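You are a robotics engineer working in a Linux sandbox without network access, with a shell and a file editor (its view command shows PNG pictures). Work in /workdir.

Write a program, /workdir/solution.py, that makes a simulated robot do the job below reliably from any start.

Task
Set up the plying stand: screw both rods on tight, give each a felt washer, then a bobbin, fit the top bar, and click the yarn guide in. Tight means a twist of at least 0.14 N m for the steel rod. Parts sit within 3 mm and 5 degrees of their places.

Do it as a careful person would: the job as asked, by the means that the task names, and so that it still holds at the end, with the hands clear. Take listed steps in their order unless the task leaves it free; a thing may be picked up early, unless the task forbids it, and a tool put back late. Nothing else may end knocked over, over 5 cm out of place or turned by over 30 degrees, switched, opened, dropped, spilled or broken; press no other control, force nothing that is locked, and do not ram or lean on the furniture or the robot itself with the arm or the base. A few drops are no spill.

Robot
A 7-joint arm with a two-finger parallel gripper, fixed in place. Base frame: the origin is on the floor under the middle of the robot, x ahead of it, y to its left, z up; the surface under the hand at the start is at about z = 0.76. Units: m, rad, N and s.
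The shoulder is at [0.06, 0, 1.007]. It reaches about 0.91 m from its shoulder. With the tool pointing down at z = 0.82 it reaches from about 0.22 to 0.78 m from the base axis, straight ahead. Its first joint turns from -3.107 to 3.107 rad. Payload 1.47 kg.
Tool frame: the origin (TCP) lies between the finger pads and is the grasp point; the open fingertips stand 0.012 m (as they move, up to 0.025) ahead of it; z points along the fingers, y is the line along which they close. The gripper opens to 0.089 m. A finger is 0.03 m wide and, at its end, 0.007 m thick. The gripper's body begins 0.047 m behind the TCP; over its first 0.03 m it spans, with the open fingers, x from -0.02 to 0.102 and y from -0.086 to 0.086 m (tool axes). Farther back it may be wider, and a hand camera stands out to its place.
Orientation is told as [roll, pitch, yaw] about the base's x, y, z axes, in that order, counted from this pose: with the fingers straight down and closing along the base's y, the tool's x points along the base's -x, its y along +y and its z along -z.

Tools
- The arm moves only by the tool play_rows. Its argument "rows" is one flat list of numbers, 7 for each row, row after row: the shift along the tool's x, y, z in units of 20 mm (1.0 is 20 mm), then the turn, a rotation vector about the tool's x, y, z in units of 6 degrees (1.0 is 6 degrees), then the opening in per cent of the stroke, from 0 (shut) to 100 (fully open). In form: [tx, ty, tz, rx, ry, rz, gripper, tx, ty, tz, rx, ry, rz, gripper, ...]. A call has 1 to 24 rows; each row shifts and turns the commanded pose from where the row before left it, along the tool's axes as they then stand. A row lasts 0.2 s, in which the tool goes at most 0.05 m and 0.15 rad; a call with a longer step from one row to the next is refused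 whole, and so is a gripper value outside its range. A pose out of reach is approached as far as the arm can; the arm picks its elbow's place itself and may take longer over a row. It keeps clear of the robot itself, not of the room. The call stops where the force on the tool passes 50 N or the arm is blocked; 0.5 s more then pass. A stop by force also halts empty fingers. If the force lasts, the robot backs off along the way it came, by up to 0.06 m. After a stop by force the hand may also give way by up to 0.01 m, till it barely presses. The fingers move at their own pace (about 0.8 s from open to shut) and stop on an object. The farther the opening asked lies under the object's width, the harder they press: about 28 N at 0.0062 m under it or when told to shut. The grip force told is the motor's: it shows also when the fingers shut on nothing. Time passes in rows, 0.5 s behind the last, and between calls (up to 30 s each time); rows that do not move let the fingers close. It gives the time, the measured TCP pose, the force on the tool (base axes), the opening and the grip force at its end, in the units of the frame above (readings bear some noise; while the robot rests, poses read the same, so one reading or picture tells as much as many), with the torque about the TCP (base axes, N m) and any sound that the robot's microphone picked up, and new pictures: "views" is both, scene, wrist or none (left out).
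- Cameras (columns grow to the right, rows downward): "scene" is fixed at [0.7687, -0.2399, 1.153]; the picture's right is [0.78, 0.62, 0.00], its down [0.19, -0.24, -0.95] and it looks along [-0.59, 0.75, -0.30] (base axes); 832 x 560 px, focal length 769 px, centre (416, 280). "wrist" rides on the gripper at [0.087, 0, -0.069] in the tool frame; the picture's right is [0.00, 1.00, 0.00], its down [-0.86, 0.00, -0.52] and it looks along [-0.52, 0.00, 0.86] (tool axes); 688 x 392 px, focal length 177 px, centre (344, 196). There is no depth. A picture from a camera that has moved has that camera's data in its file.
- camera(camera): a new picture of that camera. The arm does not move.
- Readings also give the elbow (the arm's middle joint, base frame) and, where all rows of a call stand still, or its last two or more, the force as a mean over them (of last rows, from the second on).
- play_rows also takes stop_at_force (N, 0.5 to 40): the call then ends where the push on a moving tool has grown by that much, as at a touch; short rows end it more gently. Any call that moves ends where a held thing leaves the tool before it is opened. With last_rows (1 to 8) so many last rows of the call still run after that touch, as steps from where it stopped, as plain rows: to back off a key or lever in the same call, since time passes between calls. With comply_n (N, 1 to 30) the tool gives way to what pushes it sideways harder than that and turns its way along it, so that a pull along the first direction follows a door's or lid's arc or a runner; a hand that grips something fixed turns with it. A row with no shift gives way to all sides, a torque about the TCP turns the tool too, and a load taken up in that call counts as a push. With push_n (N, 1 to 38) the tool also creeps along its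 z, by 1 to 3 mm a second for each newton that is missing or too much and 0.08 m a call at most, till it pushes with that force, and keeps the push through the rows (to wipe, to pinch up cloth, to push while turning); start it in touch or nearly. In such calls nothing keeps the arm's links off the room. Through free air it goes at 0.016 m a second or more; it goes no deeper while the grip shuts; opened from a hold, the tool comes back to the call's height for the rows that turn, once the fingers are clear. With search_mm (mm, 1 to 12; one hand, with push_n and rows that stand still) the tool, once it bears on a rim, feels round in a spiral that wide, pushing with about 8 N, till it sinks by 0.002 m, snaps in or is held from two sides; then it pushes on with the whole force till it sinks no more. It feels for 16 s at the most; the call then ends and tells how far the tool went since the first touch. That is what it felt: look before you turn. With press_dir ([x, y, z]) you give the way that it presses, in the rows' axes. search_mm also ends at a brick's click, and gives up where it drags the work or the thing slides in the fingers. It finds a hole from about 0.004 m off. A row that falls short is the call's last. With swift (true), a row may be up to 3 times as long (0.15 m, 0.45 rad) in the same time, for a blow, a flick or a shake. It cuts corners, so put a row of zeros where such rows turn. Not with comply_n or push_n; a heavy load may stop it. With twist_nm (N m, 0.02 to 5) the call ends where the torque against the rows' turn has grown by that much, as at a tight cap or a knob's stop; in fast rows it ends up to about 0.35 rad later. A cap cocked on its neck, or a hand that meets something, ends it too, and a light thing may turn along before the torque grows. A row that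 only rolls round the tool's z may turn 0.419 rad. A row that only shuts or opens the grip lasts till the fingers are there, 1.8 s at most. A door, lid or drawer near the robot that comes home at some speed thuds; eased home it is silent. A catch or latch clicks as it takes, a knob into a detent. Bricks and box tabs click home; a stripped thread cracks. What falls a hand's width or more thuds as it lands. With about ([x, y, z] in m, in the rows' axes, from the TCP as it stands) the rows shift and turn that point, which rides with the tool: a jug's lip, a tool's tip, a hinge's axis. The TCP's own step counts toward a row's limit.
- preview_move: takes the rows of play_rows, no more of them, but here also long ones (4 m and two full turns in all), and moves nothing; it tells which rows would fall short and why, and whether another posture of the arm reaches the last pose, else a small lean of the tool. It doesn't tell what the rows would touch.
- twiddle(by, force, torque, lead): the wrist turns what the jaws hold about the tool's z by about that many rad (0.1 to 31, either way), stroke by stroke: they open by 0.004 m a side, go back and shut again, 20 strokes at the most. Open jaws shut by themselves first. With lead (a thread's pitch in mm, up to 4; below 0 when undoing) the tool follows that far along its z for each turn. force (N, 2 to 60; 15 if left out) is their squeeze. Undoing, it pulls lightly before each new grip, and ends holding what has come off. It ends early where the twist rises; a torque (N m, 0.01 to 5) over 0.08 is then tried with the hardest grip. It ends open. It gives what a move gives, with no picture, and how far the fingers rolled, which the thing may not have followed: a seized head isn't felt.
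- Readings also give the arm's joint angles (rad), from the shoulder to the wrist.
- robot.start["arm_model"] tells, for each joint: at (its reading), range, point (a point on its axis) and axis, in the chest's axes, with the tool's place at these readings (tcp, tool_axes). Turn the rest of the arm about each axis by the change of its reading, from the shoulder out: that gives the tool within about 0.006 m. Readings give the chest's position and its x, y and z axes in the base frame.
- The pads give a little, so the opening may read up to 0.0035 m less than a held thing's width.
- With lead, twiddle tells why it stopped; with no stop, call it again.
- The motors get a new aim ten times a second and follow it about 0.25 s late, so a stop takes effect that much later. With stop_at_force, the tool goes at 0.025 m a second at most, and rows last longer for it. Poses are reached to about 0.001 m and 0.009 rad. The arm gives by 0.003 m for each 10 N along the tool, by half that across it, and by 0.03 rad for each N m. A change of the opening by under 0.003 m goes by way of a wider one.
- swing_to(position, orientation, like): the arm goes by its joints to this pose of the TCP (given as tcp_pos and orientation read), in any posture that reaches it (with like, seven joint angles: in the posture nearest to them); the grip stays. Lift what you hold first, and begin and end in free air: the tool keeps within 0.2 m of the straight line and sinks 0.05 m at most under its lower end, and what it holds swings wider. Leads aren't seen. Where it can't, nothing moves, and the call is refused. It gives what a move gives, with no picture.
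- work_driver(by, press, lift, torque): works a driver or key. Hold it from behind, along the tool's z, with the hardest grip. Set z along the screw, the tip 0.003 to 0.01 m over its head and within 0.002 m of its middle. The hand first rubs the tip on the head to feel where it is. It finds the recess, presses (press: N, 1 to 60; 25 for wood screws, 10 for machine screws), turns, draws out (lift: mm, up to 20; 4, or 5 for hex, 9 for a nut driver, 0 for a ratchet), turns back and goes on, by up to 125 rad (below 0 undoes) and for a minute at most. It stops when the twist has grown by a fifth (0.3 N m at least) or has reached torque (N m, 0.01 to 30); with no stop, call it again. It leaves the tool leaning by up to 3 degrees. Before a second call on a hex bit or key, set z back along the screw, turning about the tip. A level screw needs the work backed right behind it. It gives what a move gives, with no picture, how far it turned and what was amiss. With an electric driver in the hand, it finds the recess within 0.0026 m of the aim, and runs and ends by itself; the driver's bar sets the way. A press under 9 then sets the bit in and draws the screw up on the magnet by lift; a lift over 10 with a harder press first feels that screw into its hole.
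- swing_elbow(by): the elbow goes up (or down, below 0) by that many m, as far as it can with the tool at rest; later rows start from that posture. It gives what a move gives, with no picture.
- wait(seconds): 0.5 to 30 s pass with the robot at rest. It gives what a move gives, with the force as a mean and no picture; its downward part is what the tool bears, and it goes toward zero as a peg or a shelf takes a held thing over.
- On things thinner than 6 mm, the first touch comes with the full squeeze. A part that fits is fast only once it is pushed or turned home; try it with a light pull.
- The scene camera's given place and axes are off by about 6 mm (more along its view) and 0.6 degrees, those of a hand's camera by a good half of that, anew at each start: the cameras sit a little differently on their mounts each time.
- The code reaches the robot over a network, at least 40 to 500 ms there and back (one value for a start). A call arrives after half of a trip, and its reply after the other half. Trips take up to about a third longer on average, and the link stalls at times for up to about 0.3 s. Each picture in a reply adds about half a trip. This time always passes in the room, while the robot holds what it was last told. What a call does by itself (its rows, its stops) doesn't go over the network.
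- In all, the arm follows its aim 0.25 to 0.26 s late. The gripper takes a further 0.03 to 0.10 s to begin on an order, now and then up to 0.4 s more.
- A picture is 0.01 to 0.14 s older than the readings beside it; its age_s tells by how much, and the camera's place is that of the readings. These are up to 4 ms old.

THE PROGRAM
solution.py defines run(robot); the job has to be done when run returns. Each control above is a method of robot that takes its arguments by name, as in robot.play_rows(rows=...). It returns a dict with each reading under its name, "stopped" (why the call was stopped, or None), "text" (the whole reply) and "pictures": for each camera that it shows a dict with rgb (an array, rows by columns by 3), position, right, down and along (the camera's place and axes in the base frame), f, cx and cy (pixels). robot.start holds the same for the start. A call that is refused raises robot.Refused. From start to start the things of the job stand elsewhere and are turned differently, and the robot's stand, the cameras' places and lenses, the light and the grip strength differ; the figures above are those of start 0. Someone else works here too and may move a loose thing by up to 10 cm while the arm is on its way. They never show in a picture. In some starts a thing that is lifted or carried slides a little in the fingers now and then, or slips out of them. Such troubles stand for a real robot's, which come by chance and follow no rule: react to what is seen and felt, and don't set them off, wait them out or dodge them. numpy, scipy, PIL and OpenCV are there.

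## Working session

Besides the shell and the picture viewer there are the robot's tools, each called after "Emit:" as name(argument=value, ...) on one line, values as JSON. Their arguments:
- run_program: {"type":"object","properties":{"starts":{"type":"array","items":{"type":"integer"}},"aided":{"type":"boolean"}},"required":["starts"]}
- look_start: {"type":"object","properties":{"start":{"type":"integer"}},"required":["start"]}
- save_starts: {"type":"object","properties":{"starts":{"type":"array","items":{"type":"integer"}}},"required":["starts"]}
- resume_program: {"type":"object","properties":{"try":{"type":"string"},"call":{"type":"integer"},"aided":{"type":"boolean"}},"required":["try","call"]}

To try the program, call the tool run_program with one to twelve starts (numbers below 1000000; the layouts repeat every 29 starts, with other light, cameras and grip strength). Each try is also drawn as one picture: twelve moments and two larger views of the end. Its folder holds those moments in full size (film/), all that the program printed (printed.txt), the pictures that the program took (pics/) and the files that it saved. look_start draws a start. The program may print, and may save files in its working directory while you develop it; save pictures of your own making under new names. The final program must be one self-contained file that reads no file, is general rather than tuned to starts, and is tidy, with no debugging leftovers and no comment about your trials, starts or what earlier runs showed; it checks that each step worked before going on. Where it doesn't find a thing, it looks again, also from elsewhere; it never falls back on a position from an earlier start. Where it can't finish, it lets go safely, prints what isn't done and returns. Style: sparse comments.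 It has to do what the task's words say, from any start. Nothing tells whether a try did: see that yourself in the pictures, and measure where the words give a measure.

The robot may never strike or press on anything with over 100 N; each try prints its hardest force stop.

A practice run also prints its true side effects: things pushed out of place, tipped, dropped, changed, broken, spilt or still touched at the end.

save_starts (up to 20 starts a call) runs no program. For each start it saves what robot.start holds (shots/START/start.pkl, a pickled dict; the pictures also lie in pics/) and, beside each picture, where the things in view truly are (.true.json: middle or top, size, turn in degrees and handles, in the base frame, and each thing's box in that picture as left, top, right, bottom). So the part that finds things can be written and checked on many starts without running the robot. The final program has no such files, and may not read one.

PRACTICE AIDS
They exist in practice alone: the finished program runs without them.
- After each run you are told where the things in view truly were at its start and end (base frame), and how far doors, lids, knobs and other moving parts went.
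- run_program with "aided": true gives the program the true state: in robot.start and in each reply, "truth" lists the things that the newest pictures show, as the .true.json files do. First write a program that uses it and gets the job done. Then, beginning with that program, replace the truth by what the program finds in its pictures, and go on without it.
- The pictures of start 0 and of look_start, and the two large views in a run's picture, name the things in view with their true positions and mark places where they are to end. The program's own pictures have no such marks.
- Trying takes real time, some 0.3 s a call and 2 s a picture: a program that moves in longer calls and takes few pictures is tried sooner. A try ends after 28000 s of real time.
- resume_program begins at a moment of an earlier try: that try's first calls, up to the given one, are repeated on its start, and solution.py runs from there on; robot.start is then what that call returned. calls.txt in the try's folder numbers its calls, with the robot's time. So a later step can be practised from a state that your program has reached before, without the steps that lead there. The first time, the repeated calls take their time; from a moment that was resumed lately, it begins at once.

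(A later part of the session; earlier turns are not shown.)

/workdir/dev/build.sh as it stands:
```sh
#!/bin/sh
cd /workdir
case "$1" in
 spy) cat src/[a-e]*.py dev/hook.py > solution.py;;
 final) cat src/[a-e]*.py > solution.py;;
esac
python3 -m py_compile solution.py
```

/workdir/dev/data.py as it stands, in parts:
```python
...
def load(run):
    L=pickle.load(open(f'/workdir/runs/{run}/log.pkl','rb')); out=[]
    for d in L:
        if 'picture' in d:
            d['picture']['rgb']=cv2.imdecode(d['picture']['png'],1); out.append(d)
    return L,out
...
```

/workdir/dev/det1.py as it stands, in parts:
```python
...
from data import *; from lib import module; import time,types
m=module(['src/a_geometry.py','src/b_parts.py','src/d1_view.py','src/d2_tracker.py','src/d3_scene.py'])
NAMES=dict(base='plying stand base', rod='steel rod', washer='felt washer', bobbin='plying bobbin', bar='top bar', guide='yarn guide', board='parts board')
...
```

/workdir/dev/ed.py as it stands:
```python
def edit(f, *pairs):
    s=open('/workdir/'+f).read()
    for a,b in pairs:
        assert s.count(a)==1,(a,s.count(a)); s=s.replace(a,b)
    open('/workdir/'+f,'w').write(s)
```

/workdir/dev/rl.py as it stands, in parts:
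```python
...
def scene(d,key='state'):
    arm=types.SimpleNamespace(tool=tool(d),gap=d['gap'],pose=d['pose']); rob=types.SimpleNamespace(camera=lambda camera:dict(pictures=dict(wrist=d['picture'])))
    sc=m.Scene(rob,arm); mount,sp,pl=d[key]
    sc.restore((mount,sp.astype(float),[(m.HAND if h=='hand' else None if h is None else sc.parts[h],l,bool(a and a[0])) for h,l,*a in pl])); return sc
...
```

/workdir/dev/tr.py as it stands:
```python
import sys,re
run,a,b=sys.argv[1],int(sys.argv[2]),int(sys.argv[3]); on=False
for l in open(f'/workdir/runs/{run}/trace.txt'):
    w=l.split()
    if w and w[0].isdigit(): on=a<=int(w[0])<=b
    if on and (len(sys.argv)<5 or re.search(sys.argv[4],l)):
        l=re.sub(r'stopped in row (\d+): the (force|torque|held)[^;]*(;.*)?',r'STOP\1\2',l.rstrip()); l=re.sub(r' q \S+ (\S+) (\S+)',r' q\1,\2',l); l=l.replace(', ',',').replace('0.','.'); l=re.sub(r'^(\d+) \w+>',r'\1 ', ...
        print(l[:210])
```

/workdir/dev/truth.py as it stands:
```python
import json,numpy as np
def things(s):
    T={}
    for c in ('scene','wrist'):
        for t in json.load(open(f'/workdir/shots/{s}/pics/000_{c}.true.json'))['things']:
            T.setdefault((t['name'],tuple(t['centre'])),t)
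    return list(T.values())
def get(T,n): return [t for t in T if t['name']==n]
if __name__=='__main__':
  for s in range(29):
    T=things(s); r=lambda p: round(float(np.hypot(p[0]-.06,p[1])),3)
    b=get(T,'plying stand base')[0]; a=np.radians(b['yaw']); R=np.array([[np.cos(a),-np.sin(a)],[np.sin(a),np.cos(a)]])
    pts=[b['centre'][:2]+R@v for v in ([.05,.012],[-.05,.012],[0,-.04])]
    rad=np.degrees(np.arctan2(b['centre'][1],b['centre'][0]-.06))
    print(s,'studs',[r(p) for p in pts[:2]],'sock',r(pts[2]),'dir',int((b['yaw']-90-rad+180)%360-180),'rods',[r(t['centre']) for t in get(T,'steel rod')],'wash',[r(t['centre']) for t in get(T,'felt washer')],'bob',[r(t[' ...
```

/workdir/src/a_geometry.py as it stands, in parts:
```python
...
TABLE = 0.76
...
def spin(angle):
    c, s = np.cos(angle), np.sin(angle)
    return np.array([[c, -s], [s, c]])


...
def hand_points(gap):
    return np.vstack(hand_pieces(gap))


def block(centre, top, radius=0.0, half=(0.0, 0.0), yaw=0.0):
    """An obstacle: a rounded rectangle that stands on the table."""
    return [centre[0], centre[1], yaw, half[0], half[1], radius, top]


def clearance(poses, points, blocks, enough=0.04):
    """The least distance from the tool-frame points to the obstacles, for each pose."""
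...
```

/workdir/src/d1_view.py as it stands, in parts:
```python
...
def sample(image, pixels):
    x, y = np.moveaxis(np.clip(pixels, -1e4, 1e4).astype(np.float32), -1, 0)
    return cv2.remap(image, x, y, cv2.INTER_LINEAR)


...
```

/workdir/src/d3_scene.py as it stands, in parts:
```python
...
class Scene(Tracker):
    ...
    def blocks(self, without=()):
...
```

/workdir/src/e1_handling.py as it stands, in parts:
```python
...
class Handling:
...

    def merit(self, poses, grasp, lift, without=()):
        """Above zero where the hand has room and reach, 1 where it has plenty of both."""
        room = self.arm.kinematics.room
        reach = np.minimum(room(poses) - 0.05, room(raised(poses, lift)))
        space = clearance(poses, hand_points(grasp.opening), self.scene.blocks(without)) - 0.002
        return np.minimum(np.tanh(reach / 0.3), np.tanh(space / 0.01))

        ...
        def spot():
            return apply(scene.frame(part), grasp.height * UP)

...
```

```bash
cd /workdir; grep -n -B14 "cv2.error" runs/019_start87/trace.txt runs/019_start87/printed.txt | cut -c1-160 | tail -20; python3 dev/tr.py 019_start89 140 160;  python3 dev/tr.py 019_start94 195 240
```

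```text
runs/019_start87/trace.txt-41-  File "solution.py", line 704, in fit_all
runs/019_start87/trace.txt-42-    shares, amounts, strains = np.transpose([self.fit(view, parts) for view in views])
runs/019_start87/trace.txt-43-                                             ~~~~~~~~^^^^^^^^^^^^^
runs/019_start87/trace.txt-44-  File "solution.py", line 672, in fit
runs/019_start87/trace.txt-45-    marks = self.marks(view, parts) if parts else []
runs/019_start87/trace.txt-46-            ~~~~~~~~~~^^^^^^^^^^^^^
runs/019_start87/trace.txt-47-  File "solution.py", line 645, in marks
runs/019_start87/trace.txt-48-    shown = view.shows(points)
runs/019_start87/trace.txt-49-  File "solution.py", line 514, in shows
runs/019_start87/trace.txt-50-    return sample(self.free, self.project(points)[None])[0] > 0
runs/019_start87/trace.txt-51-           ~~~~~~^^^^^^^^^^^^^^^^^^^^^^^^^^^^^^^^^^^^^^^
runs/019_start87/trace.txt-52-  File "solution.py", line 476, in sample
runs/019_start87/trace.txt-53-    return cv2.remap(image, x, y, cv2.INTER_LINEAR)
runs/019_start87/trace.txt-54-           ~~~~~~~~~^^^^^^^^^^^^^^^^^^^^^^^^^^^^^^^
runs/019_start87/trace.txt:55:cv2.error: OpenCV(4.12.0) /io/opencv/modules/imgproc/src/imgwarp.cpp:1703: error: (-215:Assertion failed) !_map1.empty() in functi
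140 reach_round>look camera
   ##    base .83 [-.7  .3  . ] bobbin .75 [-.2  .8  .2]
141 grip>p2 t322 [.4242,.4725,.8145] [.004,.155,1.483] F [.8,.5,.7] .02 gap .0483 q1.403,2.063
142 shift>p2 t324 [.4245,.473,.8443] [.004,.155,1.483] F [-.5,-.1,-.2] -.01 gap .0483 q1.379,2.07
143 pick>look camera
   ##    base .83 [-.9  .5 -. ] bobbinH .72 [-.9  .6 -.5] moved [-.2 -.1  .5]
144 travel>p2 t328 [.4228,.4727,1.062] [.0,.157,1.482] F [1.0,.2,-1.2] .01 gap .0483 q.77,2.229
145 travel>p2 t334 [.4009,.5098,1.0637] [.0,.157,-1.946] F [.4,.0,-1.0] .04 gap .0483 q1.314,-.559
146 travel>p2 t340 [.4158,.5699,.9952] [.05,1.408,-.588] F [-.4,.1,-.7] -.03 gap .0483 q.881,-1.991
147 travel>p2 t341 [.4173,.5686,.8585] [.043,1.407,-.593] F [.4,.5,-1.5] -.01 gap .0483 q.789,-2.145
148 settle>swing t342 [.4162,.5702,.8581] [.04,1.408,-.597] F [.1,.6,-.5] -.02 gap .0483 q.789,-2.143
149 present>look camera
   ##    base .75 [-.6  .5 -. ] bobbinH .67 [-1.1  .3 -.7] moved [ .1 -.7  1.1]
150 settle>swing t345 [.4179,.5697,.8575] [.037,1.408,-.602] F [-.1,.2,-.5] .04 gap .0483 q.777,-2.138
151 shift>p2 t346 [.4172,.5729,.8406] [.152,1.398,-.483] F [-.2,-.2,-1.1] .03 gap .0483 q.71,-2.15 the wrist leant on something,up to 19 N
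152 shift>p2 t347 [.4169,.572,.8419] [.082,1.405,-.555] F [-.4,-.4,-1.5] .0 gap .0483 q.723,-2.143 the wrist leant on something,up to 16 N
153 present>look camera
   ##    base .71 [-.5  .4 -. ] bobbinH .74 [-1.1  .1 -.5] moved [17.5 -.6 -1.3]
154 settle>swing t350 [.4176,.573,.8389] [.189,1.395,-.445] F [.0,.0,-.8] .0 gap .0483 q.686,-2.149 the wrist leant on something,up to 30 N
155 shift>p2 t352 [.4157,.5715,.8206] [.068,1.402,-.563] F [.9,-.2,-1.0] .01 gap .0481 q.674,-2.149 the wrist leant on something,up to 39 N hardest press of base,trunk or arm so far: 38 N STOP4force
156 shift>p2 t353 [.4172,.5696,.8214] [.021,1.403,-.609] F [.1,-.5,-1.0] .01 gap .0481 q.658,-2.136 hardest press of base,trunk or arm so far: 38 N
157 grip>p2 t354 [.4174,.5695,.8213] [.023,1.404,-.61] F [-.1,1.2,-.2] .03 gap .0704 q.658,-2.136 hardest press of base,trunk or arm so far: 38 N
158 travel>p2 t357 [.417,.5667,1.0605] [.03,1.401,-.606] F [-.2,.4,.7] -.04 gap .0704 q.81,-1.857 hardest press of base,trunk or arm so far: 38 N
159 travel>p2 t361 [.4078,.5823,.9105] [-.005,.216,-1.241] F [.6,-.9,.0] .01 gap .0762 q1.215,-1.377 hardest press of base,trunk or arm so far: 38 N
160 settle>swing t362 [.4084,.579,.9084] [-.002,.206,-1.248] F [.1,1.5,.5] -.03 gap .0762 q1.229,-1.375 hardest press of base,trunk or arm so far: 38 N
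195 grip>p2 t378 [.2536,.409,1.0745] [-.002,-.003,.262] F [.2,.1,.4] -.03 gap .0757 q1.787,-1.731
196 travel>p2 t381 [.5037,.228,1.1012] [.003,.354,-1.445] F [-.8,-1.1,.5] .02 gap .0757 q1.714,-.859
197 settle>swing t382 [.5054,.2276,1.1002] [.003,.352,-1.445] F [-.1,-.1,-.6] .05 gap .0757 q1.71,-.86
198 survey camera
199 travel>p2 t385 [.4243,.2962,1.1001] [-.001,.346,-2.457] F [-.7,-.1,.4] .01 gap .0757 q2.063,.332
200 settle>swing t386 [.4242,.2961,1.1] [.0,.346,-2.459] F [.1,-.6,-.1] .04 gap .0757 q2.063,.354
201 survey camera
202 travel>p2 t389 [.3748,.3901,1.1] [-.005,.352,2.808] F [.0,-1.2,-.1] -.03 gap .0757 q1.714,1.443
203 settle>swing t390 [.3736,.3894,1.0998] [-.004,.351,2.812] F [.7,.6,.4] -.01 gap .0757 q1.719,1.443
204 survey camera
   ## found lying askew [.296 .37  .805]
205 travel>p2 t421 [.2928,.381,1.0621] [-.017,-1.096,-.975] F [-.1,-1.0,-.2] .01 gap .0697 q1.464,-.96
206 travel>p2 t423 [.2823,.3804,.8737] [-.018,-1.279,-.665] F [.0,-.6,.1] .0 gap .0697 q1.873,-.698
207 settle>swing t424 [.2831,.3801,.873] [.005,-1.279,-.686] F [-.2,-.7,.0] .01 gap .0697 q1.881,-.714
208 reach_round>look camera
   ##    base .45 [-1.2 -.1  . ] bobbin .36 [-2.9  2.3 -2.4]
209 settle>swing t427 [.2841,.3828,.873] [.007,-1.279,-.679] F [.1,-.2,-.4] .01 gap .0697 q1.881,-.747
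210 shift>p2 t430 [.2835,.3826,.8391] [.003,-1.276,-.675] F [.0,1.2,-.3] .0 gap .0697 q1.873,-.723 STOP9force
211 shift>p2 t430 [.2836,.3828,.8388] [.005,-1.277,-.677] F [-.9,-.2,-.2] .02 gap .0697 q1.871,-.723 STOP2force
   ## a bobbin the hand met something near the bobbin
212 travel>p2 t432 [.2839,.3824,1.0572] [.003,-1.276,-.675] F [.9,-.7,.2] .01 gap .0697 q1.789,-.981
213 travel>p2 t437 [.5055,.2297,1.0999] [-.002,.347,-1.445] F [-.1,.0,-.2] -.01 gap .0697 q1.709,-1.44
214 settle>swing t439 [.5052,.228,1.1] [-.002,.347,-1.446] F [-.5,-.4,-.3] -.02 gap .0697 q1.71,-1.438
215 survey camera
216 travel>p2 t441 [.4247,.2956,1.1004] [-.003,.354,-2.468] F [.0,.5,-.2] -.01 gap .0697 q2.086,.195
217 settle>swing t442 [.4246,.2959,1.1004] [-.004,.354,-2.464] F [.8,.0,-.1] -.01 gap .0697 q2.082,.209
218 survey camera
219 travel>p2 t445 [.3743,.3898,1.0989] [.002,.349,2.817] F [.8,.5,.4] .01 gap .0697 q1.716,1.433
220 settle>swing t446 [.3741,.3899,1.0999] [.002,.349,2.81] F [.1,-.4,-.7] -.01 gap .0697 q1.709,1.438
221 survey camera
   ## found lying askew [.297 .372 .812]
222 travel>p2 t455 [.295,.3816,1.0399] [.004,-.904,-.981] F [-.1,-.1,.2] -.02 gap .0697 q1.574,-.915
223 travel>p2 t457 [.2857,.3821,.8798] [.0,-1.065,-.675] F [.4,.2,-.2] .01 gap .0697 q1.955,-.74
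224 settle>swing t458 [.2854,.3817,.8803] [-.002,-1.061,-.672] F [-.3,.9,-.5] .02 gap .0697 q1.963,-.77
225 reach_round>look camera
   ##    base .49 [-.5 -.5  . ] bobbin .56 [-.2  .1 -. ]
226 settle>swing t461 [.2881,.379,.8806] [.0,-1.061,-.674] F [-.7,-.1,.8] .0 gap .0697 q1.977,-.798
227 shift>p2 t464 [.2875,.379,.8132] [-.002,-1.063,-.674] F [1.0,-.4,.0] .01 gap .0697 q1.974,-.749
228 reach_round>look camera
   ##    base .57 [-.2 -.7  . ] bobbin .44 [-.1  .2  .1]
229 grip>p2 t467 [.2872,.3794,.8135] [.0,-1.061,-.672] F [.0,.8,-.2] .0 gap .0484 q1.974,-.75
230 shift>p2 t468 [.288,.3791,.8435] [.0,-1.061,-.672] F [.4,-.8,-1.4] .0 gap .0484 q1.981,-.77
231 pick>look camera
   ##    base .21 [-.2 -.6  . ] bobbinH .53 [ .3 -.8 -. ] moved [.1 .4 .2]
232 travel>p2 t473 [.2863,.3789,1.0433] [-.002,-1.061,-.67] F [-.2,.5,-.5] .04 gap .0484 q1.826,-.977
233 travel>p2 t478 [.254,.4067,1.04] [-.013,.627,-2.986] F [1.0,.8,-1.4] .01 gap .0484 q2.248,1.646
234 travel>p2 t482 [.2432,.4154,.8558] [-.024,1.189,2.508] F [-1.2,-.6,-.1] .02 gap .0605 q1.822,2.428 heard: thud
235 p2>rest t483 [.243,.4153,.8561] [-.022,1.187,2.51] F [.9,.6,-.5] .03 gap .0605 q1.822,2.426 heard: thud,thud
236 grip>p2 t484 [.243,.4153,.8561] [-.024,1.187,2.51] F [-.1,.1,-.2] .0 gap .0002 q1.822,2.426
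237 settle>swing t485 [.2419,.4141,.8573] [-.021,1.187,2.512] F [-.1,-.5,-.5] -.01 gap .0002 q1.836,2.382
   ## a bobbin the bobbin slipped out of the fingers
238 grip>p2 t487 [.2416,.4143,.8573] [-.023,1.187,2.512] F [.3,-.1,-.2] .01 gap .0698 q1.834,2.382
239 travel>p2 t488 [.2418,.4138,1.0025] [-.021,1.183,2.513] F [.7,.9,-.6] -.02 gap .0698 q1.777,2.22
240 travel>p2 t493 [.5044,.2284,1.1019] [.005,.347,-1.442] F [.6,-1.4,-.4] .0 gap .0698 q1.658,-.585
```

```bash
cd /workdir; python3 - <<'EOF'
import cv2,numpy as np
a=cv2.imread('shots/2/pics/000_scene.png'); b=cv2.imread('shots/7/pics/000_scene.png')
cv2.imwrite('v/t.png',np.hstack([a,b]))
import sys; sys.path[:0]=['dev']
import pickle,glob,re
from truth import things
seen=set()
for r in sorted(glob.glob('runs/0[01]*')):
    n=int(r.split('start')[1])%29
    if n in seen: continue
    try: L=pickle.load(open(r+'/log.pkl','rb'))
    except Exception: continue
    T=[t for d in L[:12] if isinstance(d,dict) for t in d.get('truth') or []]
    g=lambda k:[t for t in T if t['name']==k]
    if not g('ball winder crank') or not g('parts board'): continue
    seen.add(n); c=g('ball winder crank')[0]; piv=np.array(c['pivot'][:2]); u=piv-c['handles'][0][:2]; u/=np.linalg.norm(u); v=np.array([-u[1],u[0]])
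    f=lambda t:'(%d,%d)'%tuple(1000*np.array([u,v])@(np.array(t['centre'][:2])-piv))
    b=g('plying stand base')[0]
    print(n,'u %.0f'%np.degrees(np.arctan2(u[1],u[0])),'shoulder',f(dict(centre=[.06,0])),'board',f(g('parts board')[0]),g('parts board')[0]['yaw']+90,'base',f(b),round(b['yaw']-45)%180,'bob',*{f(t) for t in g('plying bobbin')},'bar',f(g('top bar')[0]),'core',*{f(t) for t in g('ball winder core')})
EOF
```

```text
0 u 46 shoulder (-749,237) board (-170,133) 28.0 base (-269,357) 95 bob (-28,344) (-360,179) bar (-200,540) core (50,439) (109,358)
1 u 44 shoulder (-706,217) board (-220,25) 40.0 base (-284,232) 81 bob (-121,211) (-231,404) bar (-87,413) core (38,441) (99,362)
11 u 45 shoulder (-803,277) board (-149,22) 47.0 base (-123,264) 91 bob (-220,421) (-123,453) bar (-291,272) core (43,439) (103,359)
15 u 45 shoulder (-802,226) board (-246,56) 27.0 base (-161,256) 88 bob (-206,562) (-223,446) bar (-101,459) core (45,439) (105,359)
19 u 45 shoulder (-752,227) board (-234,33) 37.0 base (-123,299) 60 bob (-318,387) (-316,241) bar (-119,502) core (45,439) (105,359)
21 u 46 shoulder (-848,338) board (-222,29) 43.0 base (-187,209) 12 bob (-201,381) (-313,377) bar (-300,591) core (50,438) (109,357)
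25 u 45 shoulder (-802,177) board (-217,47) 46.0 base (-247,189) 173 bob (-82,272) (-242,359) bar (-169,603) core (104,360) (44,440)
26 u 46 shoulder (-799,238) board (-275,82) 51.0 base (-100,216) 87 bob (-180,387) (-269,264) bar (-244,551) core (109,357) (51,439)
28 u 44 shoulder (-755,166) board (-179,57) 48.0 base (-203,211) 9 bob (-198,448) (-87,368) bar (-261,566) core (38,441) (99,362)
3 u 45 shoulder (-852,127) board (-239,21) 51.0 base (-179,193) 13 bob (-314,324) (-343,446) bar (-166,578) core (104,360) (44,440)
4 u 45 shoulder (-752,277) board (-217,17) 46.0 base (-274,224) 130 bob (-85,365) (-255,386) bar (-213,571) core (45,439) (105,359)
6 u 45 shoulder (-802,226) board (-159,47) 61.0 base (-132,269) 85 bob (-158,496) (-280,277) bar (-276,433) core (45,439) (105,359)
2 u 45 shoulder (-752,127) board (-255,31) 40.0 base (-253,237) 103 bob (-97,284) (-75,378) bar (-270,468) core
20 u 46 shoulder (-749,237) board (-250,19) 50.0 base (-165,264) 67 bob (-329,335) (-143,487) bar (-273,449) core
5 u 45 shoulder (-753,177) board (-269,47) 43.0 base (-179,231) 76 bob (-179,415) (-175,575) bar (-318,330) core
7 u 46 shoulder (-698,287) board (-224,25) 51.0 base (-226,265) 97 bob (-271,434) (-125,525) bar (-57,371) core (110,358) (51,439)
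13 u 44 shoulder (-855,215) board (-244,65) 15.0 base (-238,239) 177 bob (-303,554) (-261,402) bar (-66,378) core
14 u 46 shoulder (-698,287) board (-211,61) 62.0 base (-225,229) 7 bob (-145,447) (-279,366) bar (-293,511) core (110,358) (51,439)
18 u 45 shoulder (-803,127) board (-207,34) 47.0 base (-183,217) 33 bob (-86,393) (-258,369) bar (-202,558) core (43,439) (103,359)
22 u 44 shoulder (-706,217) board (-208,122) 29.0 base (-152,286) 179 bob (-330,311) (-119,426) bar (-214,587) core (38,441) (99,362)
27 u 45 shoulder (-802,226) board (-222,19) 38.0 base (-155,313) 160 bob (-146,164) (-226,516) bar (-301,485) core (105,359)
8 u 46 shoulder (-700,186) board (-233,33) 26.0 base (-227,242) 93 bob (-79,312) (-338,282) bar (-278,538) core (50,438)
9 u 44 shoulder (-706,217) board (-247,20) 39.0 base (-150,316) 163 bob (-324,238) (-328,399) bar (-275,559) core (38,441) (99,362)
10 u 46 shoulder (-799,238) board (-153,79) 39.0 base (-176,250) 17 bob (-255,555) (-237,407) bar (-164,536) core (51,439) (109,357)
12 u 45 shoulder (-802,226) board (-217,43) 44.0 base (-209,213) 174 bob (-195,519) (-217,381) bar (-310,522) core (105,359)
```

View /workdir/v/t.png

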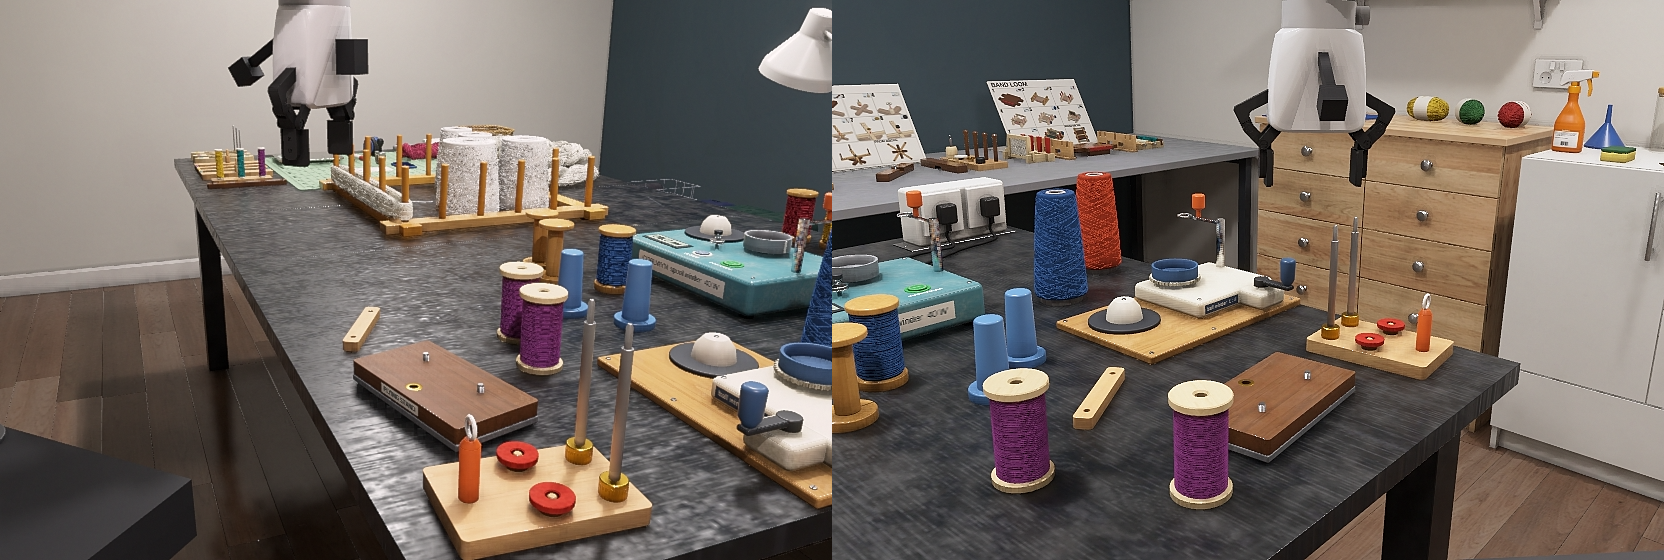

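```bash
cd /workdir; python3 - <<'EOF'
import sys; sys.path[:0]=['dev']
from ed import edit
edit('src/d1_view.py',('''    x, y = np.moveaxis(np.clip(pixels, -1e4, 1e4).astype(np.float32), -1, 0)
    return cv2.remap(image, x, y, cv2.INTER_LINEAR)''','''    x, y = np.moveaxis(np.clip(pixels, -1e4, 1e4).astype(np.float32), -1, 0)
    return cv2.remap(image, x, y, cv2.INTER_LINEAR) if x.size else x'''))
edit('src/e1_handling.py',('''        space = clearance(poses, hand_points(grasp.opening), self.scene.blocks(without)) - 0.002
''','''        blocks = self.scene.blocks(without) + ([self.beyond()] if grasp.lean else [])
        space = clearance(poses, hand_points(grasp.opening), blocks) - 0.002
'''),('''    def merit(self''','''    def beyond(self):
        """The far side of the table as an obstacle: other things stand there."""
        outward = spin(self.side)[:, 0]
        homes = [self.scene.spot(part.home, 0)[:2] for part in self.scene.parts if part.home]
        far = np.max(np.array([*homes, self.scene.base.local[:2, 3]]) @ outward)
        return block((far + 0.35) * outward, TABLE + 0.1, half=(0.3, 1), yaw=self.side)

    def merit(self'''))
EOF
dev/build.sh spy
```

```text
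(no output)
```

Emit:
run_program(starts=[131,132,133,134,135,136,137,138,139,140,141,143], aided=true)

```text
start 131: the program ran to its end; ended at 669 s after 369 calls; force stops 0; side effects: none; picture: runs/020_start131/film.png
truly, at the start (base frame, m): plying stand base middle [0.492, 0.474, 0.779], turned -47.0 degrees; felt washer middle [0.558, 0.304, 0.789], turned -63.0 degrees; plying bobbin middle [0.314, 0.565, 0.81], turned 14.0 degrees; felt washer middle [0.59, 0.243, 0.789], turned -63.0 degrees; plying bobbin middle [0.244, 0.659, 0.81], turned 44.0 degrees; top bar middle [0.391, 0.66, 0.767], turned 157.0 degrees; steel rod middle [0.613, 0.327, 0.856], turned -63.0 degrees; steel rod middle [0.641, 0.274, 0.856], turned -63.0 degrees; yarn guide middle [0.52, 0.246, 0.81], turned -63.0 degrees
truly, at the end (base frame, m): plying stand base middle [0.491, 0.473, 0.779], turned -48.0 degrees; plying bobbin middle [0.537, 0.446, 0.861], turned -68.0 degrees; plying bobbin middle [0.469, 0.521, 0.861], turned 6.0 degrees; top bar middle [0.503, 0.483, 0.931], turned 132.0 degrees; steel rod middle [0.469, 0.521, 0.867], turned 16.0 degrees; steel rod middle [0.537, 0.447, 0.867], turned 5.0 degrees; yarn guide middle [0.465, 0.449, 0.821], turned -48.0 degrees; parts board middle [0.574, 0.273, 0.775], turned -63.0 degrees
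truly, parts that move: ball winder crank turns from 0 (shut) to 360 (open) degrees: 0 at the start, 0 to 0 on the way, 0 at the end; ball winder chuck turns from 0 (shut) to 360 (open) degrees: 0 at the start, 0 to 0 on the way, 0 at the end; ball winder guide arm turns from 0 (shut) to 75 (open) degrees: 0 at the start, 0 to 0 on the way, 0 at the end
The plying stand is set up.

start 132: the program ran to its end; ended at 667 s after 397 calls; force stops 0; side effects: none; picture: runs/020_start132/film.png
truly, at the start (base frame, m): plying stand base middle [0.498, 0.377, 0.779], turned -108.0 degrees; felt washer middle [0.611, 0.258, 0.789], turned -52.0 degrees; plying bobbin middle [0.192, 0.576, 0.81], turned -131.0 degrees; felt washer middle [0.653, 0.204, 0.789], turned -52.0 degrees; plying bobbin middle [0.375, 0.526, 0.81], turned 148.0 degrees; top bar middle [0.282, 0.358, 0.767], turned -44.0 degrees; steel rod middle [0.661, 0.291, 0.856], turned -52.0 degrees; steel rod middle [0.698, 0.244, 0.856], turned -52.0 degrees; yarn guide middle [0.584, 0.194, 0.81], turned -52.0 degrees
truly, at the end (base frame, m): plying stand base middle [0.498, 0.377, 0.779], turned -108.0 degrees; plying bobbin middle [0.496, 0.325, 0.861], turned -94.0 degrees; plying bobbin middle [0.528, 0.42, 0.861], turned -80.0 degrees; top bar middle [0.282, 0.358, 0.767], turned -44.0 degrees; steel rod middle [0.529, 0.42, 0.867], turned 154.0 degrees; steel rod middle [0.497, 0.325, 0.867], turned 108.0 degrees; yarn guide middle [0.584, 0.194, 0.81], turned -52.0 degrees; parts board middle [0.632, 0.231, 0.775], turned -52.0 degrees
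truly, parts that move: ball winder crank turns from 0 (shut) to 360 (open) degrees: 0 at the start, 0 to 0 on the way, 0 at the end; ball winder chuck turns from 0 (shut) to 360 (open) degrees: 0 at the start, 0 to 0 on the way, 0 at the end; ball winder guide arm turns from 0 (shut) to 75 (open) degrees: 0 at the start, 0 to 0 on the way, 0 at the end
Trouble with a bobbin: the bobbin has been moved.
Trouble with the top bar: the hand did not get to its place.
Giving up: it found no way there; nothing moved.
Trouble in leaving the work: it found no way there; nothing moved.
Not done: the top bar, the yarn guide

start 133: the program ran to its end; ended at 642 s after 328 calls; force stops 0; side effects: none; picture: runs/020_start133/film.png
truly, at the start (base frame, m): plying stand base middle [0.425, 0.34, 0.779], turned 31.0 degrees; felt washer middle [0.632, 0.217, 0.789], turned -32.0 degrees; plying bobbin middle [0.266, 0.457, 0.81], turned -69.0 degrees; felt washer middle [0.691, 0.18, 0.789], turned -32.0 degrees; plying bobbin middle [0.616, 0.323, 0.81], turned 141.0 degrees; top bar middle [0.543, 0.511, 0.767], turned -51.0 degrees; steel rod middle [0.668, 0.265, 0.856], turned -32.0 degrees; steel rod middle [0.719, 0.233, 0.856], turned -32.0 degrees; yarn guide middle [0.63, 0.147, 0.81], turned -32.0 degrees
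truly, at the end (base frame, m): plying stand base middle [0.425, 0.34, 0.779], turned 31.0 degrees; plying bobbin middle [0.373, 0.328, 0.861], turned 56.0 degrees; plying bobbin middle [0.459, 0.379, 0.861], turned 145.0 degrees; top bar middle [0.417, 0.354, 0.931], turned -150.0 degrees; steel rod middle [0.46, 0.379, 0.867], turned 178.0 degrees; steel rod middle [0.374, 0.328, 0.867], turned 141.0 degrees; yarn guide middle [0.443, 0.309, 0.821], turned -149.0 degrees; parts board middle [0.662, 0.198, 0.775], turned -32.0 degrees; ball winder crank middle [0.799, 0.276, 0.823], turned to 0.0 degrees (shut 0.0, open 360.0)
truly, parts that move: ball winder crank turns from 0 (shut) to 360 (open) degrees: 0 at the start, 0 to 0 on the way, 0 at the end; ball winder chuck turns from 0 (shut) to 360 (open) degrees: 0 at the start, 0 to 0 on the way, 0 at the end
The plying stand is set up.

start 134: the program ran to its end; ended at 686 s after 334 calls; force stops 0; side effects: none; picture: runs/020_start134/film.png
truly, at the start (base frame, m): plying stand base middle [0.435, 0.502, 0.779], turned -102.0 degrees; felt washer middle [0.522, 0.379, 0.789], turned -43.0 degrees; plying bobbin middle [0.274, 0.556, 0.81], turned 30.0 degrees; felt washer middle [0.573, 0.332, 0.789], turned -43.0 degrees; plying bobbin middle [0.379, 0.695, 0.81], turned -170.0 degrees; top bar middle [0.18, 0.73, 0.767], turned -106.0 degrees; steel rod middle [0.566, 0.42, 0.856], turned -43.0 degrees; steel rod middle [0.61, 0.379, 0.856], turned -43.0 degrees; yarn guide middle [0.506, 0.312, 0.81], turned -43.0 degrees; parts board middle [0.547, 0.356, 0.775], turned -43.0 degrees
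truly, at the end (base frame, m): plying stand base middle [0.435, 0.502, 0.779], turned -102.0 degrees; felt washer middle [0.46, 0.547, 0.808], turned 93.0 degrees; plying bobbin middle [0.461, 0.548, 0.861], turned -93.0 degrees; plying bobbin middle [0.439, 0.45, 0.861], turned -149.0 degrees; top bar middle [0.45, 0.499, 0.931], turned -103.0 degrees; steel rod middle [0.461, 0.547, 0.867], turned 143.0 degrees; steel rod middle [0.44, 0.45, 0.867], turned 84.0 degrees; yarn guide middle [0.4, 0.51, 0.821], turned 85.0 degrees; parts board middle [0.547, 0.355, 0.775], turned -43.0 degrees
truly, parts that move: ball winder crank turns from 0 (shut) to 360 (open) degrees: 0 at the start, 0 to 0 on the way, 0 at the end; ball winder chuck turns from 0 (shut) to 360 (open) degrees: 0 at the start, 0 to 0 on the way, 0 at the end; ball winder guide arm turns from 0 (shut) to 75 (open) degrees: 0 at the start, 0 to 0 on the way, 0 at the end
Trouble with a bobbin: the bobbin has been moved.
The plying stand is set up.

start 135: the program ran to its end; ended at 675 s after 343 calls; force stops 0; side effects: none; picture: runs/020_start135/film.png
truly, at the start (base frame, m): plying stand base middle [0.454, 0.496, 0.779], turned 105.0 degrees; felt washer middle [0.544, 0.257, 0.789], turned -53.0 degrees; plying bobbin middle [0.359, 0.318, 0.81], turned -3.0 degrees; felt washer middle [0.585, 0.202, 0.789], turned -53.0 degrees; plying bobbin middle [0.254, 0.42, 0.81], turned 81.0 degrees; top bar middle [0.313, 0.642, 0.767], turned -39.0 degrees; steel rod middle [0.594, 0.289, 0.856], turned -53.0 degrees; steel rod middle [0.63, 0.241, 0.856], turned -53.0 degrees; yarn guide middle [0.516, 0.193, 0.81], turned -53.0 degrees; parts board middle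 [0.564, 0.229, 0.775], turned -53.0 degrees
truly, at the end (base frame, m): plying stand base middle [0.453, 0.496, 0.779], turned 105.0 degrees; plying bobbin middle [0.425, 0.541, 0.861], turned -75.0 degrees; plying bobbin middle [0.45, 0.443, 0.861], turned -57.0 degrees; top bar middle [0.438, 0.492, 0.931], turned 105.0 degrees; steel rod middle [0.425, 0.54, 0.867], turned 169.0 degrees; steel rod middle [0.451, 0.444, 0.867], turned 160.0 degrees; yarn guide middle [0.488, 0.505, 0.821], turned -75.0 degrees; parts board middle [0.564, 0.229, 0.775], turned -53.0 degrees; ball winder crank middle [0.728, 0.346, 0.823], turned to 0.0 degrees (shut 0.0, open 360.0)
truly, parts that move: ball winder crank turns from 0 (shut) to 360 (open) degrees: 0 at the start, 0 to 0 on the way, 0 at the end; ball winder chuck turns from 0 (shut) to 360 (open) degrees: 0 at the start, 0 to 0 on the way, 0 at the end; ball winder guide arm turns from 0 (shut) to 75 (open) degrees: 0 at the start, 0 to 0 on the way, 0 at the end
The plying stand is set up.

start 136: the program ran to its end; ended at 648 s after 342 calls; force stops 0; side effects: none; picture: runs/020_start136/film.png
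truly, at the start (base frame, m): plying stand base middle [0.448, 0.438, 0.779], turned -68.0 degrees; felt washer middle [0.539, 0.229, 0.789], turned -40.0 degrees; plying bobbin middle [0.283, 0.37, 0.81], turned 51.0 degrees; felt washer middle [0.591, 0.184, 0.789], turned -40.0 degrees; plying bobbin middle [0.303, 0.609, 0.81], turned -100.0 degrees; top bar middle [0.24, 0.489, 0.767], turned 83.0 degrees; steel rod middle [0.581, 0.272, 0.856], turned -40.0 degrees; steel rod middle [0.627, 0.233, 0.856], turned -40.0 degrees; yarn guide middle [0.526, 0.161, 0.81], turned -40.0 degrees
truly, at the end (base frame, m): plying stand base middle [0.448, 0.438, 0.779], turned -68.0 degrees; plying bobbin middle [0.444, 0.491, 0.861], turned -17.0 degrees; felt washer middle [0.48, 0.398, 0.808], turned 54.0 degrees; plying bobbin middle [0.482, 0.397, 0.861], turned 120.0 degrees; top bar middle [0.462, 0.444, 0.931], turned 112.0 degrees; steel rod middle [0.444, 0.49, 0.867], turned 15.0 degrees; steel rod middle [0.481, 0.397, 0.867], turned 127.0 degrees; yarn guide middle [0.414, 0.425, 0.821], turned 111.0 degrees; parts board middle [0.565, 0.206, 0.775], turned -40.0 degrees; ball winder crank middle [0.728, 0.347, 0.823], turned to 0.0 degrees (shut 0.0, open 360.0)
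truly, parts that move: ball winder crank turns from 0 (shut) to 360 (open) degrees: 0 at the start, 0 to 0 on the way, 0 at the end; ball winder chuck turns from 0 (shut) to 360 (open) degrees: 0 at the start, 0 to 0 on the way, 0 at the end; ball winder guide arm turns from 0 (shut) to 75 (open) degrees: 0 at the start, 0 to 0 on the way, 0 at the end
Trouble with the top bar: the bar has been moved.
The plying stand is set up.

start 137: the program ran to its end; ended at 836 s after 368 calls; force stops 0; side effects: none; picture: runs/020_start137/film.png
truly, at the start (base frame, m): plying stand base middle [0.613, 0.384, 0.779], turned -123.0 degrees; felt washer middle [0.695, 0.258, 0.789], turned -47.0 degrees; plying bobbin middle [0.405, 0.41, 0.81], turned -166.0 degrees; felt washer middle [0.742, 0.207, 0.789], turned -47.0 degrees; plying bobbin middle [0.48, 0.494, 0.81], turned -74.0 degrees; top bar middle [0.26, 0.569, 0.767], turned -47.0 degrees; steel rod middle [0.742, 0.295, 0.856], turned -47.0 degrees; steel rod middle [0.783, 0.252, 0.856], turned -47.0 degrees; yarn guide middle [0.675, 0.192, 0.81], turned -47.0 degrees
truly, at the end (base frame, m): plying stand base middle [0.615, 0.382, 0.779], turned -123.0 degrees; plying bobbin middle [0.656, 0.415, 0.861], turned -87.0 degrees; plying bobbin middle [0.601, 0.332, 0.861], turned 27.0 degrees; top bar middle [0.628, 0.373, 0.931], turned -123.0 degrees; steel rod middle [0.656, 0.415, 0.867], turned 48.0 degrees; steel rod middle [0.601, 0.331, 0.867], turned 62.0 degrees; yarn guide middle [0.585, 0.402, 0.821], turned 62.0 degrees; parts board middle [0.718, 0.233, 0.775], turned -47.0 degrees
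truly, parts that move: ball winder crank turns from 0 (shut) to 360 (open) degrees: 0 at the start, 0 to 0 on the way, 0 at the end; ball winder chuck turns from 0 (shut) to 360 (open) degrees: 0 at the start, 0 to 0 on the way, 0 at the end; ball winder guide arm turns from 0 (shut) to 75 (open) degrees: 0 at the start, 0 to 0 on the way, 0 at the end
Trouble with the top bar: the bar is not where it was.
The plying stand is set up.

start 138: the program ran to its end; ended at 675 s after 355 calls; force stops 0; side effects: none; picture: runs/020_start138/film.png
truly, at the start (base frame, m): plying stand base middle [0.409, 0.435, 0.779], turned -136.0 degrees; felt washer middle [0.466, 0.309, 0.789], turned -61.0 degrees; plying bobbin middle [0.335, 0.559, 0.81], turned 149.0 degrees; felt washer middle [0.499, 0.249, 0.789], turned -61.0 degrees; plying bobbin middle [0.264, 0.329, 0.81], turned -22.0 degrees; top bar middle [0.155, 0.608, 0.767], turned 98.0 degrees; steel rod middle [0.521, 0.334, 0.856], turned -61.0 degrees; steel rod middle [0.55, 0.282, 0.856], turned -61.0 degrees; yarn guide middle [0.43, 0.25, 0.81], turned -61.0 degrees; ball winder core middle [0.438, 0.679, 0.807], turned -45.0 degrees
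truly, at the end (base frame, m): plying stand base middle [0.409, 0.435, 0.779], turned -137.0 degrees; plying bobbin middle [0.384, 0.389, 0.861], turned 170.0 degrees; plying bobbin middle [0.456, 0.458, 0.861], turned 29.0 degrees; top bar middle [0.42, 0.424, 0.931], turned 44.0 degrees; steel rod middle [0.384, 0.389, 0.867], turned -172.0 degrees; steel rod middle [0.456, 0.458, 0.867], turned -168.0 degrees; yarn guide middle [0.384, 0.461, 0.821], turned 43.0 degrees; parts board middle [0.483, 0.279, 0.775], turned -61.0 degrees; ball winder crank middle [0.693, 0.311, 0.823], turned to 0.0 degrees (shut 0.0, open 360.0)
truly, parts that move: ball winder crank turns from 0 (shut) to 360 (open) degrees: 0 at the start, 0 to 0 on the way, 0 at the end; ball winder chuck turns from 0 (shut) to 360 (open) degrees: 0 at the start, 0 to 0 on the way, 0 at the end; ball winder guide arm turns from 0 (shut) to 75 (open) degrees: 0 at the start, 0 to 0 on the way, 0 at the end
The plying stand is set up.

start 139: the program ran to its end; ended at 628 s after 335 calls; force stops 0; side effects: none; picture: runs/020_start139/film.png
truly, at the start (base frame, m): plying stand base middle [0.473, 0.34, 0.779], turned 78.0 degrees; felt washer middle [0.604, 0.228, 0.789], turned -33.0 degrees; plying bobbin middle [0.287, 0.538, 0.81], turned 135.0 degrees; felt washer middle [0.662, 0.191, 0.789], turned -33.0 degrees; plying bobbin middle [0.376, 0.515, 0.81], turned -40.0 degrees; top bar middle [0.188, 0.501, 0.767], turned -70.0 degrees; steel rod middle [0.641, 0.276, 0.856], turned -33.0 degrees; steel rod middle [0.691, 0.244, 0.856], turned -33.0 degrees; yarn guide middle [0.6, 0.159, 0.81], turned -33.0 degrees; parts board middle [0.633,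 0.21, 0.775], turned -33.0 degrees
truly, at the end (base frame, m): plying stand base middle [0.472, 0.34, 0.779], turned 78.0 degrees; plying bobbin middle [0.447, 0.295, 0.861], turned -120.0 degrees; plying bobbin middle [0.468, 0.392, 0.861], turned 86.0 degrees; top bar middle [0.457, 0.344, 0.931], turned -102.0 degrees; steel rod middle [0.467, 0.392, 0.867], turned -149.0 degrees; steel rod middle [0.446, 0.294, 0.867], turned 103.0 degrees; yarn guide middle [0.507, 0.332, 0.821], turned -102.0 degrees; parts board middle [0.633, 0.21, 0.775], turned -33.0 degrees; ball winder crank middle [0.763, 0.311, 0.823], turned to 0.0 degrees (shut 0.0, open 360.0)
truly, parts that move: ball winder crank turns from 0 (shut) to 360 (open) degrees: 0 at the start, 0 to 0 on the way, 0 at the end; ball winder chuck turns from 0 (shut) to 360 (open) degrees: 0 at the start, 0 to 0 on the way, 0 at the end; ball winder guide arm turns from 0 (shut) to 75 (open) degrees: 0 at the start, 0 to 0 on the way, 0 at the end
The plying stand is set up.

start 140: the program ran to its end; ended at 621 s after 334 calls; force stops 0; side effects: none; picture: runs/020_start140/film.png
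truly, at the start (base frame, m): plying stand base middle [0.413, 0.333, 0.779], turned -175.0 degrees; felt washer middle [0.593, 0.244, 0.789], turned -65.0 degrees; plying bobbin middle [0.506, 0.492, 0.81], turned -95.0 degrees; felt washer middle [0.621, 0.181, 0.789], turned -65.0 degrees; plying bobbin middle [0.399, 0.544, 0.81], turned -116.0 degrees; top bar middle [0.198, 0.605, 0.767], turned -50.0 degrees; steel rod middle [0.649, 0.265, 0.856], turned -65.0 degrees; steel rod middle [0.674, 0.21, 0.856], turned -65.0 degrees; yarn guide middle [0.552, 0.187, 0.81], turned -65.0 degrees; parts board middle [0.607, 0.212, 0.775], turned -65.0 degrees
truly, at the end (base frame, m): plying stand base middle [0.412, 0.333, 0.779], turned -174.0 degrees; plying bobbin middle [0.363, 0.312, 0.861], turned 108.0 degrees; plying bobbin middle [0.463, 0.321, 0.861], turned 65.0 degrees; top bar middle [0.414, 0.317, 0.931], turned -174.0 degrees; steel rod middle [0.463, 0.321, 0.867], turned 176.0 degrees; steel rod middle [0.364, 0.312, 0.867], turned -172.0 degrees; yarn guide middle [0.409, 0.368, 0.821], turned 5.0 degrees; parts board middle [0.607, 0.212, 0.775], turned -65.0 degrees; ball winder crank middle [0.763, 0.311, 0.823], turned to 0.0 degrees (shut 0.0, open 360.0)
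truly, parts that move: ball winder crank turns from 0 (shut) to 360 (open) degrees: 0 at the start, 0 to 0 on the way, 0 at the end; ball winder chuck turns from 0 (shut) to 360 (open) degrees: 0 at the start, 0 to 0 on the way, 0 at the end; ball winder guide arm turns from 0 (shut) to 75 (open) degrees: 0 at the start, 0 to 0 on the way, 0 at the end
The plying stand is set up.

start 141: the program ran to its end; ended at 683 s after 327 calls; force stops 0; side effects: none; picture: runs/020_start141/film.png
truly, at the start (base frame, m): plying stand base middle [0.444, 0.401, 0.779], turned 38.0 degrees; felt washer middle [0.542, 0.346, 0.789], turned -44.0 degrees; plying bobbin middle [0.502, 0.577, 0.81], turned 145.0 degrees; felt washer middle [0.591, 0.298, 0.789], turned -44.0 degrees; plying bobbin middle [0.327, 0.525, 0.81], turned -54.0 degrees; top bar middle [0.206, 0.749, 0.767], turned -127.0 degrees; steel rod middle [0.586, 0.386, 0.856], turned -44.0 degrees; steel rod middle [0.63, 0.345, 0.856], turned -44.0 degrees; yarn guide middle [0.525, 0.278, 0.81], turned -44.0 degrees
truly, at the end (base frame, m): plying stand base middle [0.444, 0.401, 0.779], turned 38.0 degrees; plying bobbin middle [0.474, 0.445, 0.861], turned 45.0 degrees; plying bobbin middle [0.394, 0.383, 0.861], turned 173.0 degrees; top bar middle [0.433, 0.414, 0.931], turned -142.0 degrees; steel rod middle [0.394, 0.383, 0.867], turned 175.0 degrees; steel rod middle [0.473, 0.444, 0.867], turned 80.0 degrees; yarn guide middle [0.466, 0.373, 0.821], turned -142.0 degrees; parts board middle [0.566, 0.322, 0.775], turned -44.0 degrees
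truly, parts that move: ball winder crank turns from 0 (shut) to 360 (open) degrees: 0 at the start, 0 to 0 on the way, 0 at the end; ball winder chuck turns from 0 (shut) to 360 (open) degrees: 0 at the start, 0 to 0 on the way, 0 at the end; ball winder guide arm turns from 0 (shut) to 75 (open) degrees: 0 at the start, 0 to 0 on the way, 0 at the end
The plying stand is set up.

start 143: the program ran to its end; ended at 1085 s after 499 calls; force stops 0; side effects: none; picture: runs/020_start143/film.png
truly, at the start (base frame, m): plying stand base middle [0.456, 0.519, 0.779], turned 25.0 degrees; felt washer middle [0.596, 0.291, 0.789], turned -52.0 degrees; plying bobbin middle [0.262, 0.612, 0.81], turned -59.0 degrees; felt washer middle [0.639, 0.237, 0.789], turned -52.0 degrees; plying bobbin middle [0.568, 0.42, 0.81], turned -173.0 degrees; top bar middle [0.231, 0.537, 0.767], turned -49.0 degrees; steel rod middle [0.645, 0.325, 0.856], turned -52.0 degrees; steel rod middle [0.683, 0.278, 0.856], turned -52.0 degrees; yarn guide middle [0.57, 0.227, 0.81], turned -52.0 degrees
truly, at the end (base frame, m): plying stand base middle [0.456, 0.519, 0.779], turned 25.0 degrees; plying bobbin middle [0.403, 0.513, 0.861], turned 138.0 degrees; plying bobbin middle [0.495, 0.555, 0.861], turned 104.0 degrees; top bar middle [0.449, 0.533, 0.931], turned 25.0 degrees; steel rod middle [0.494, 0.555, 0.867], turned 97.0 degrees; steel rod middle [0.403, 0.513, 0.867], turned 133.0 degrees; yarn guide middle [0.531, 0.468, 0.785], turned 109.0 degrees; parts board middle [0.617, 0.264, 0.775], turned -52.0 degrees
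truly, parts that move: ball winder crank turns from 0 (shut) to 360 (open) degrees: 0 at the start, 0 to 0 on the way, 0 at the end; ball winder chuck turns from 0 (shut) to 360 (open) degrees: 0 at the start, 0 to 0 on the way, 0 at the end; ball winder guide arm turns from 0 (shut) to 75 (open) degrees: 0 at the start, 0 to 0 on the way, 0 at the end
Trouble with a bobbin: the arm was stopped on its way.
Trouble with the yarn guide: the arm was stopped on its way.
Trouble with the yarn guide: no way to take the guide to its place.
Trouble with the yarn guide: no way to take the guide to its place.
Trouble with the yarn guide: no way to take the guide to its place.
Trouble with the yarn guide: no way to take the guide to its place.
Trouble with the yarn guide: no way to take the guide to its place.
Trouble with the yarn guide: no way to take the guide to its place.
Trouble with the yarn guide: no way to take the guide to its place.
Not done: the yarn guide
```

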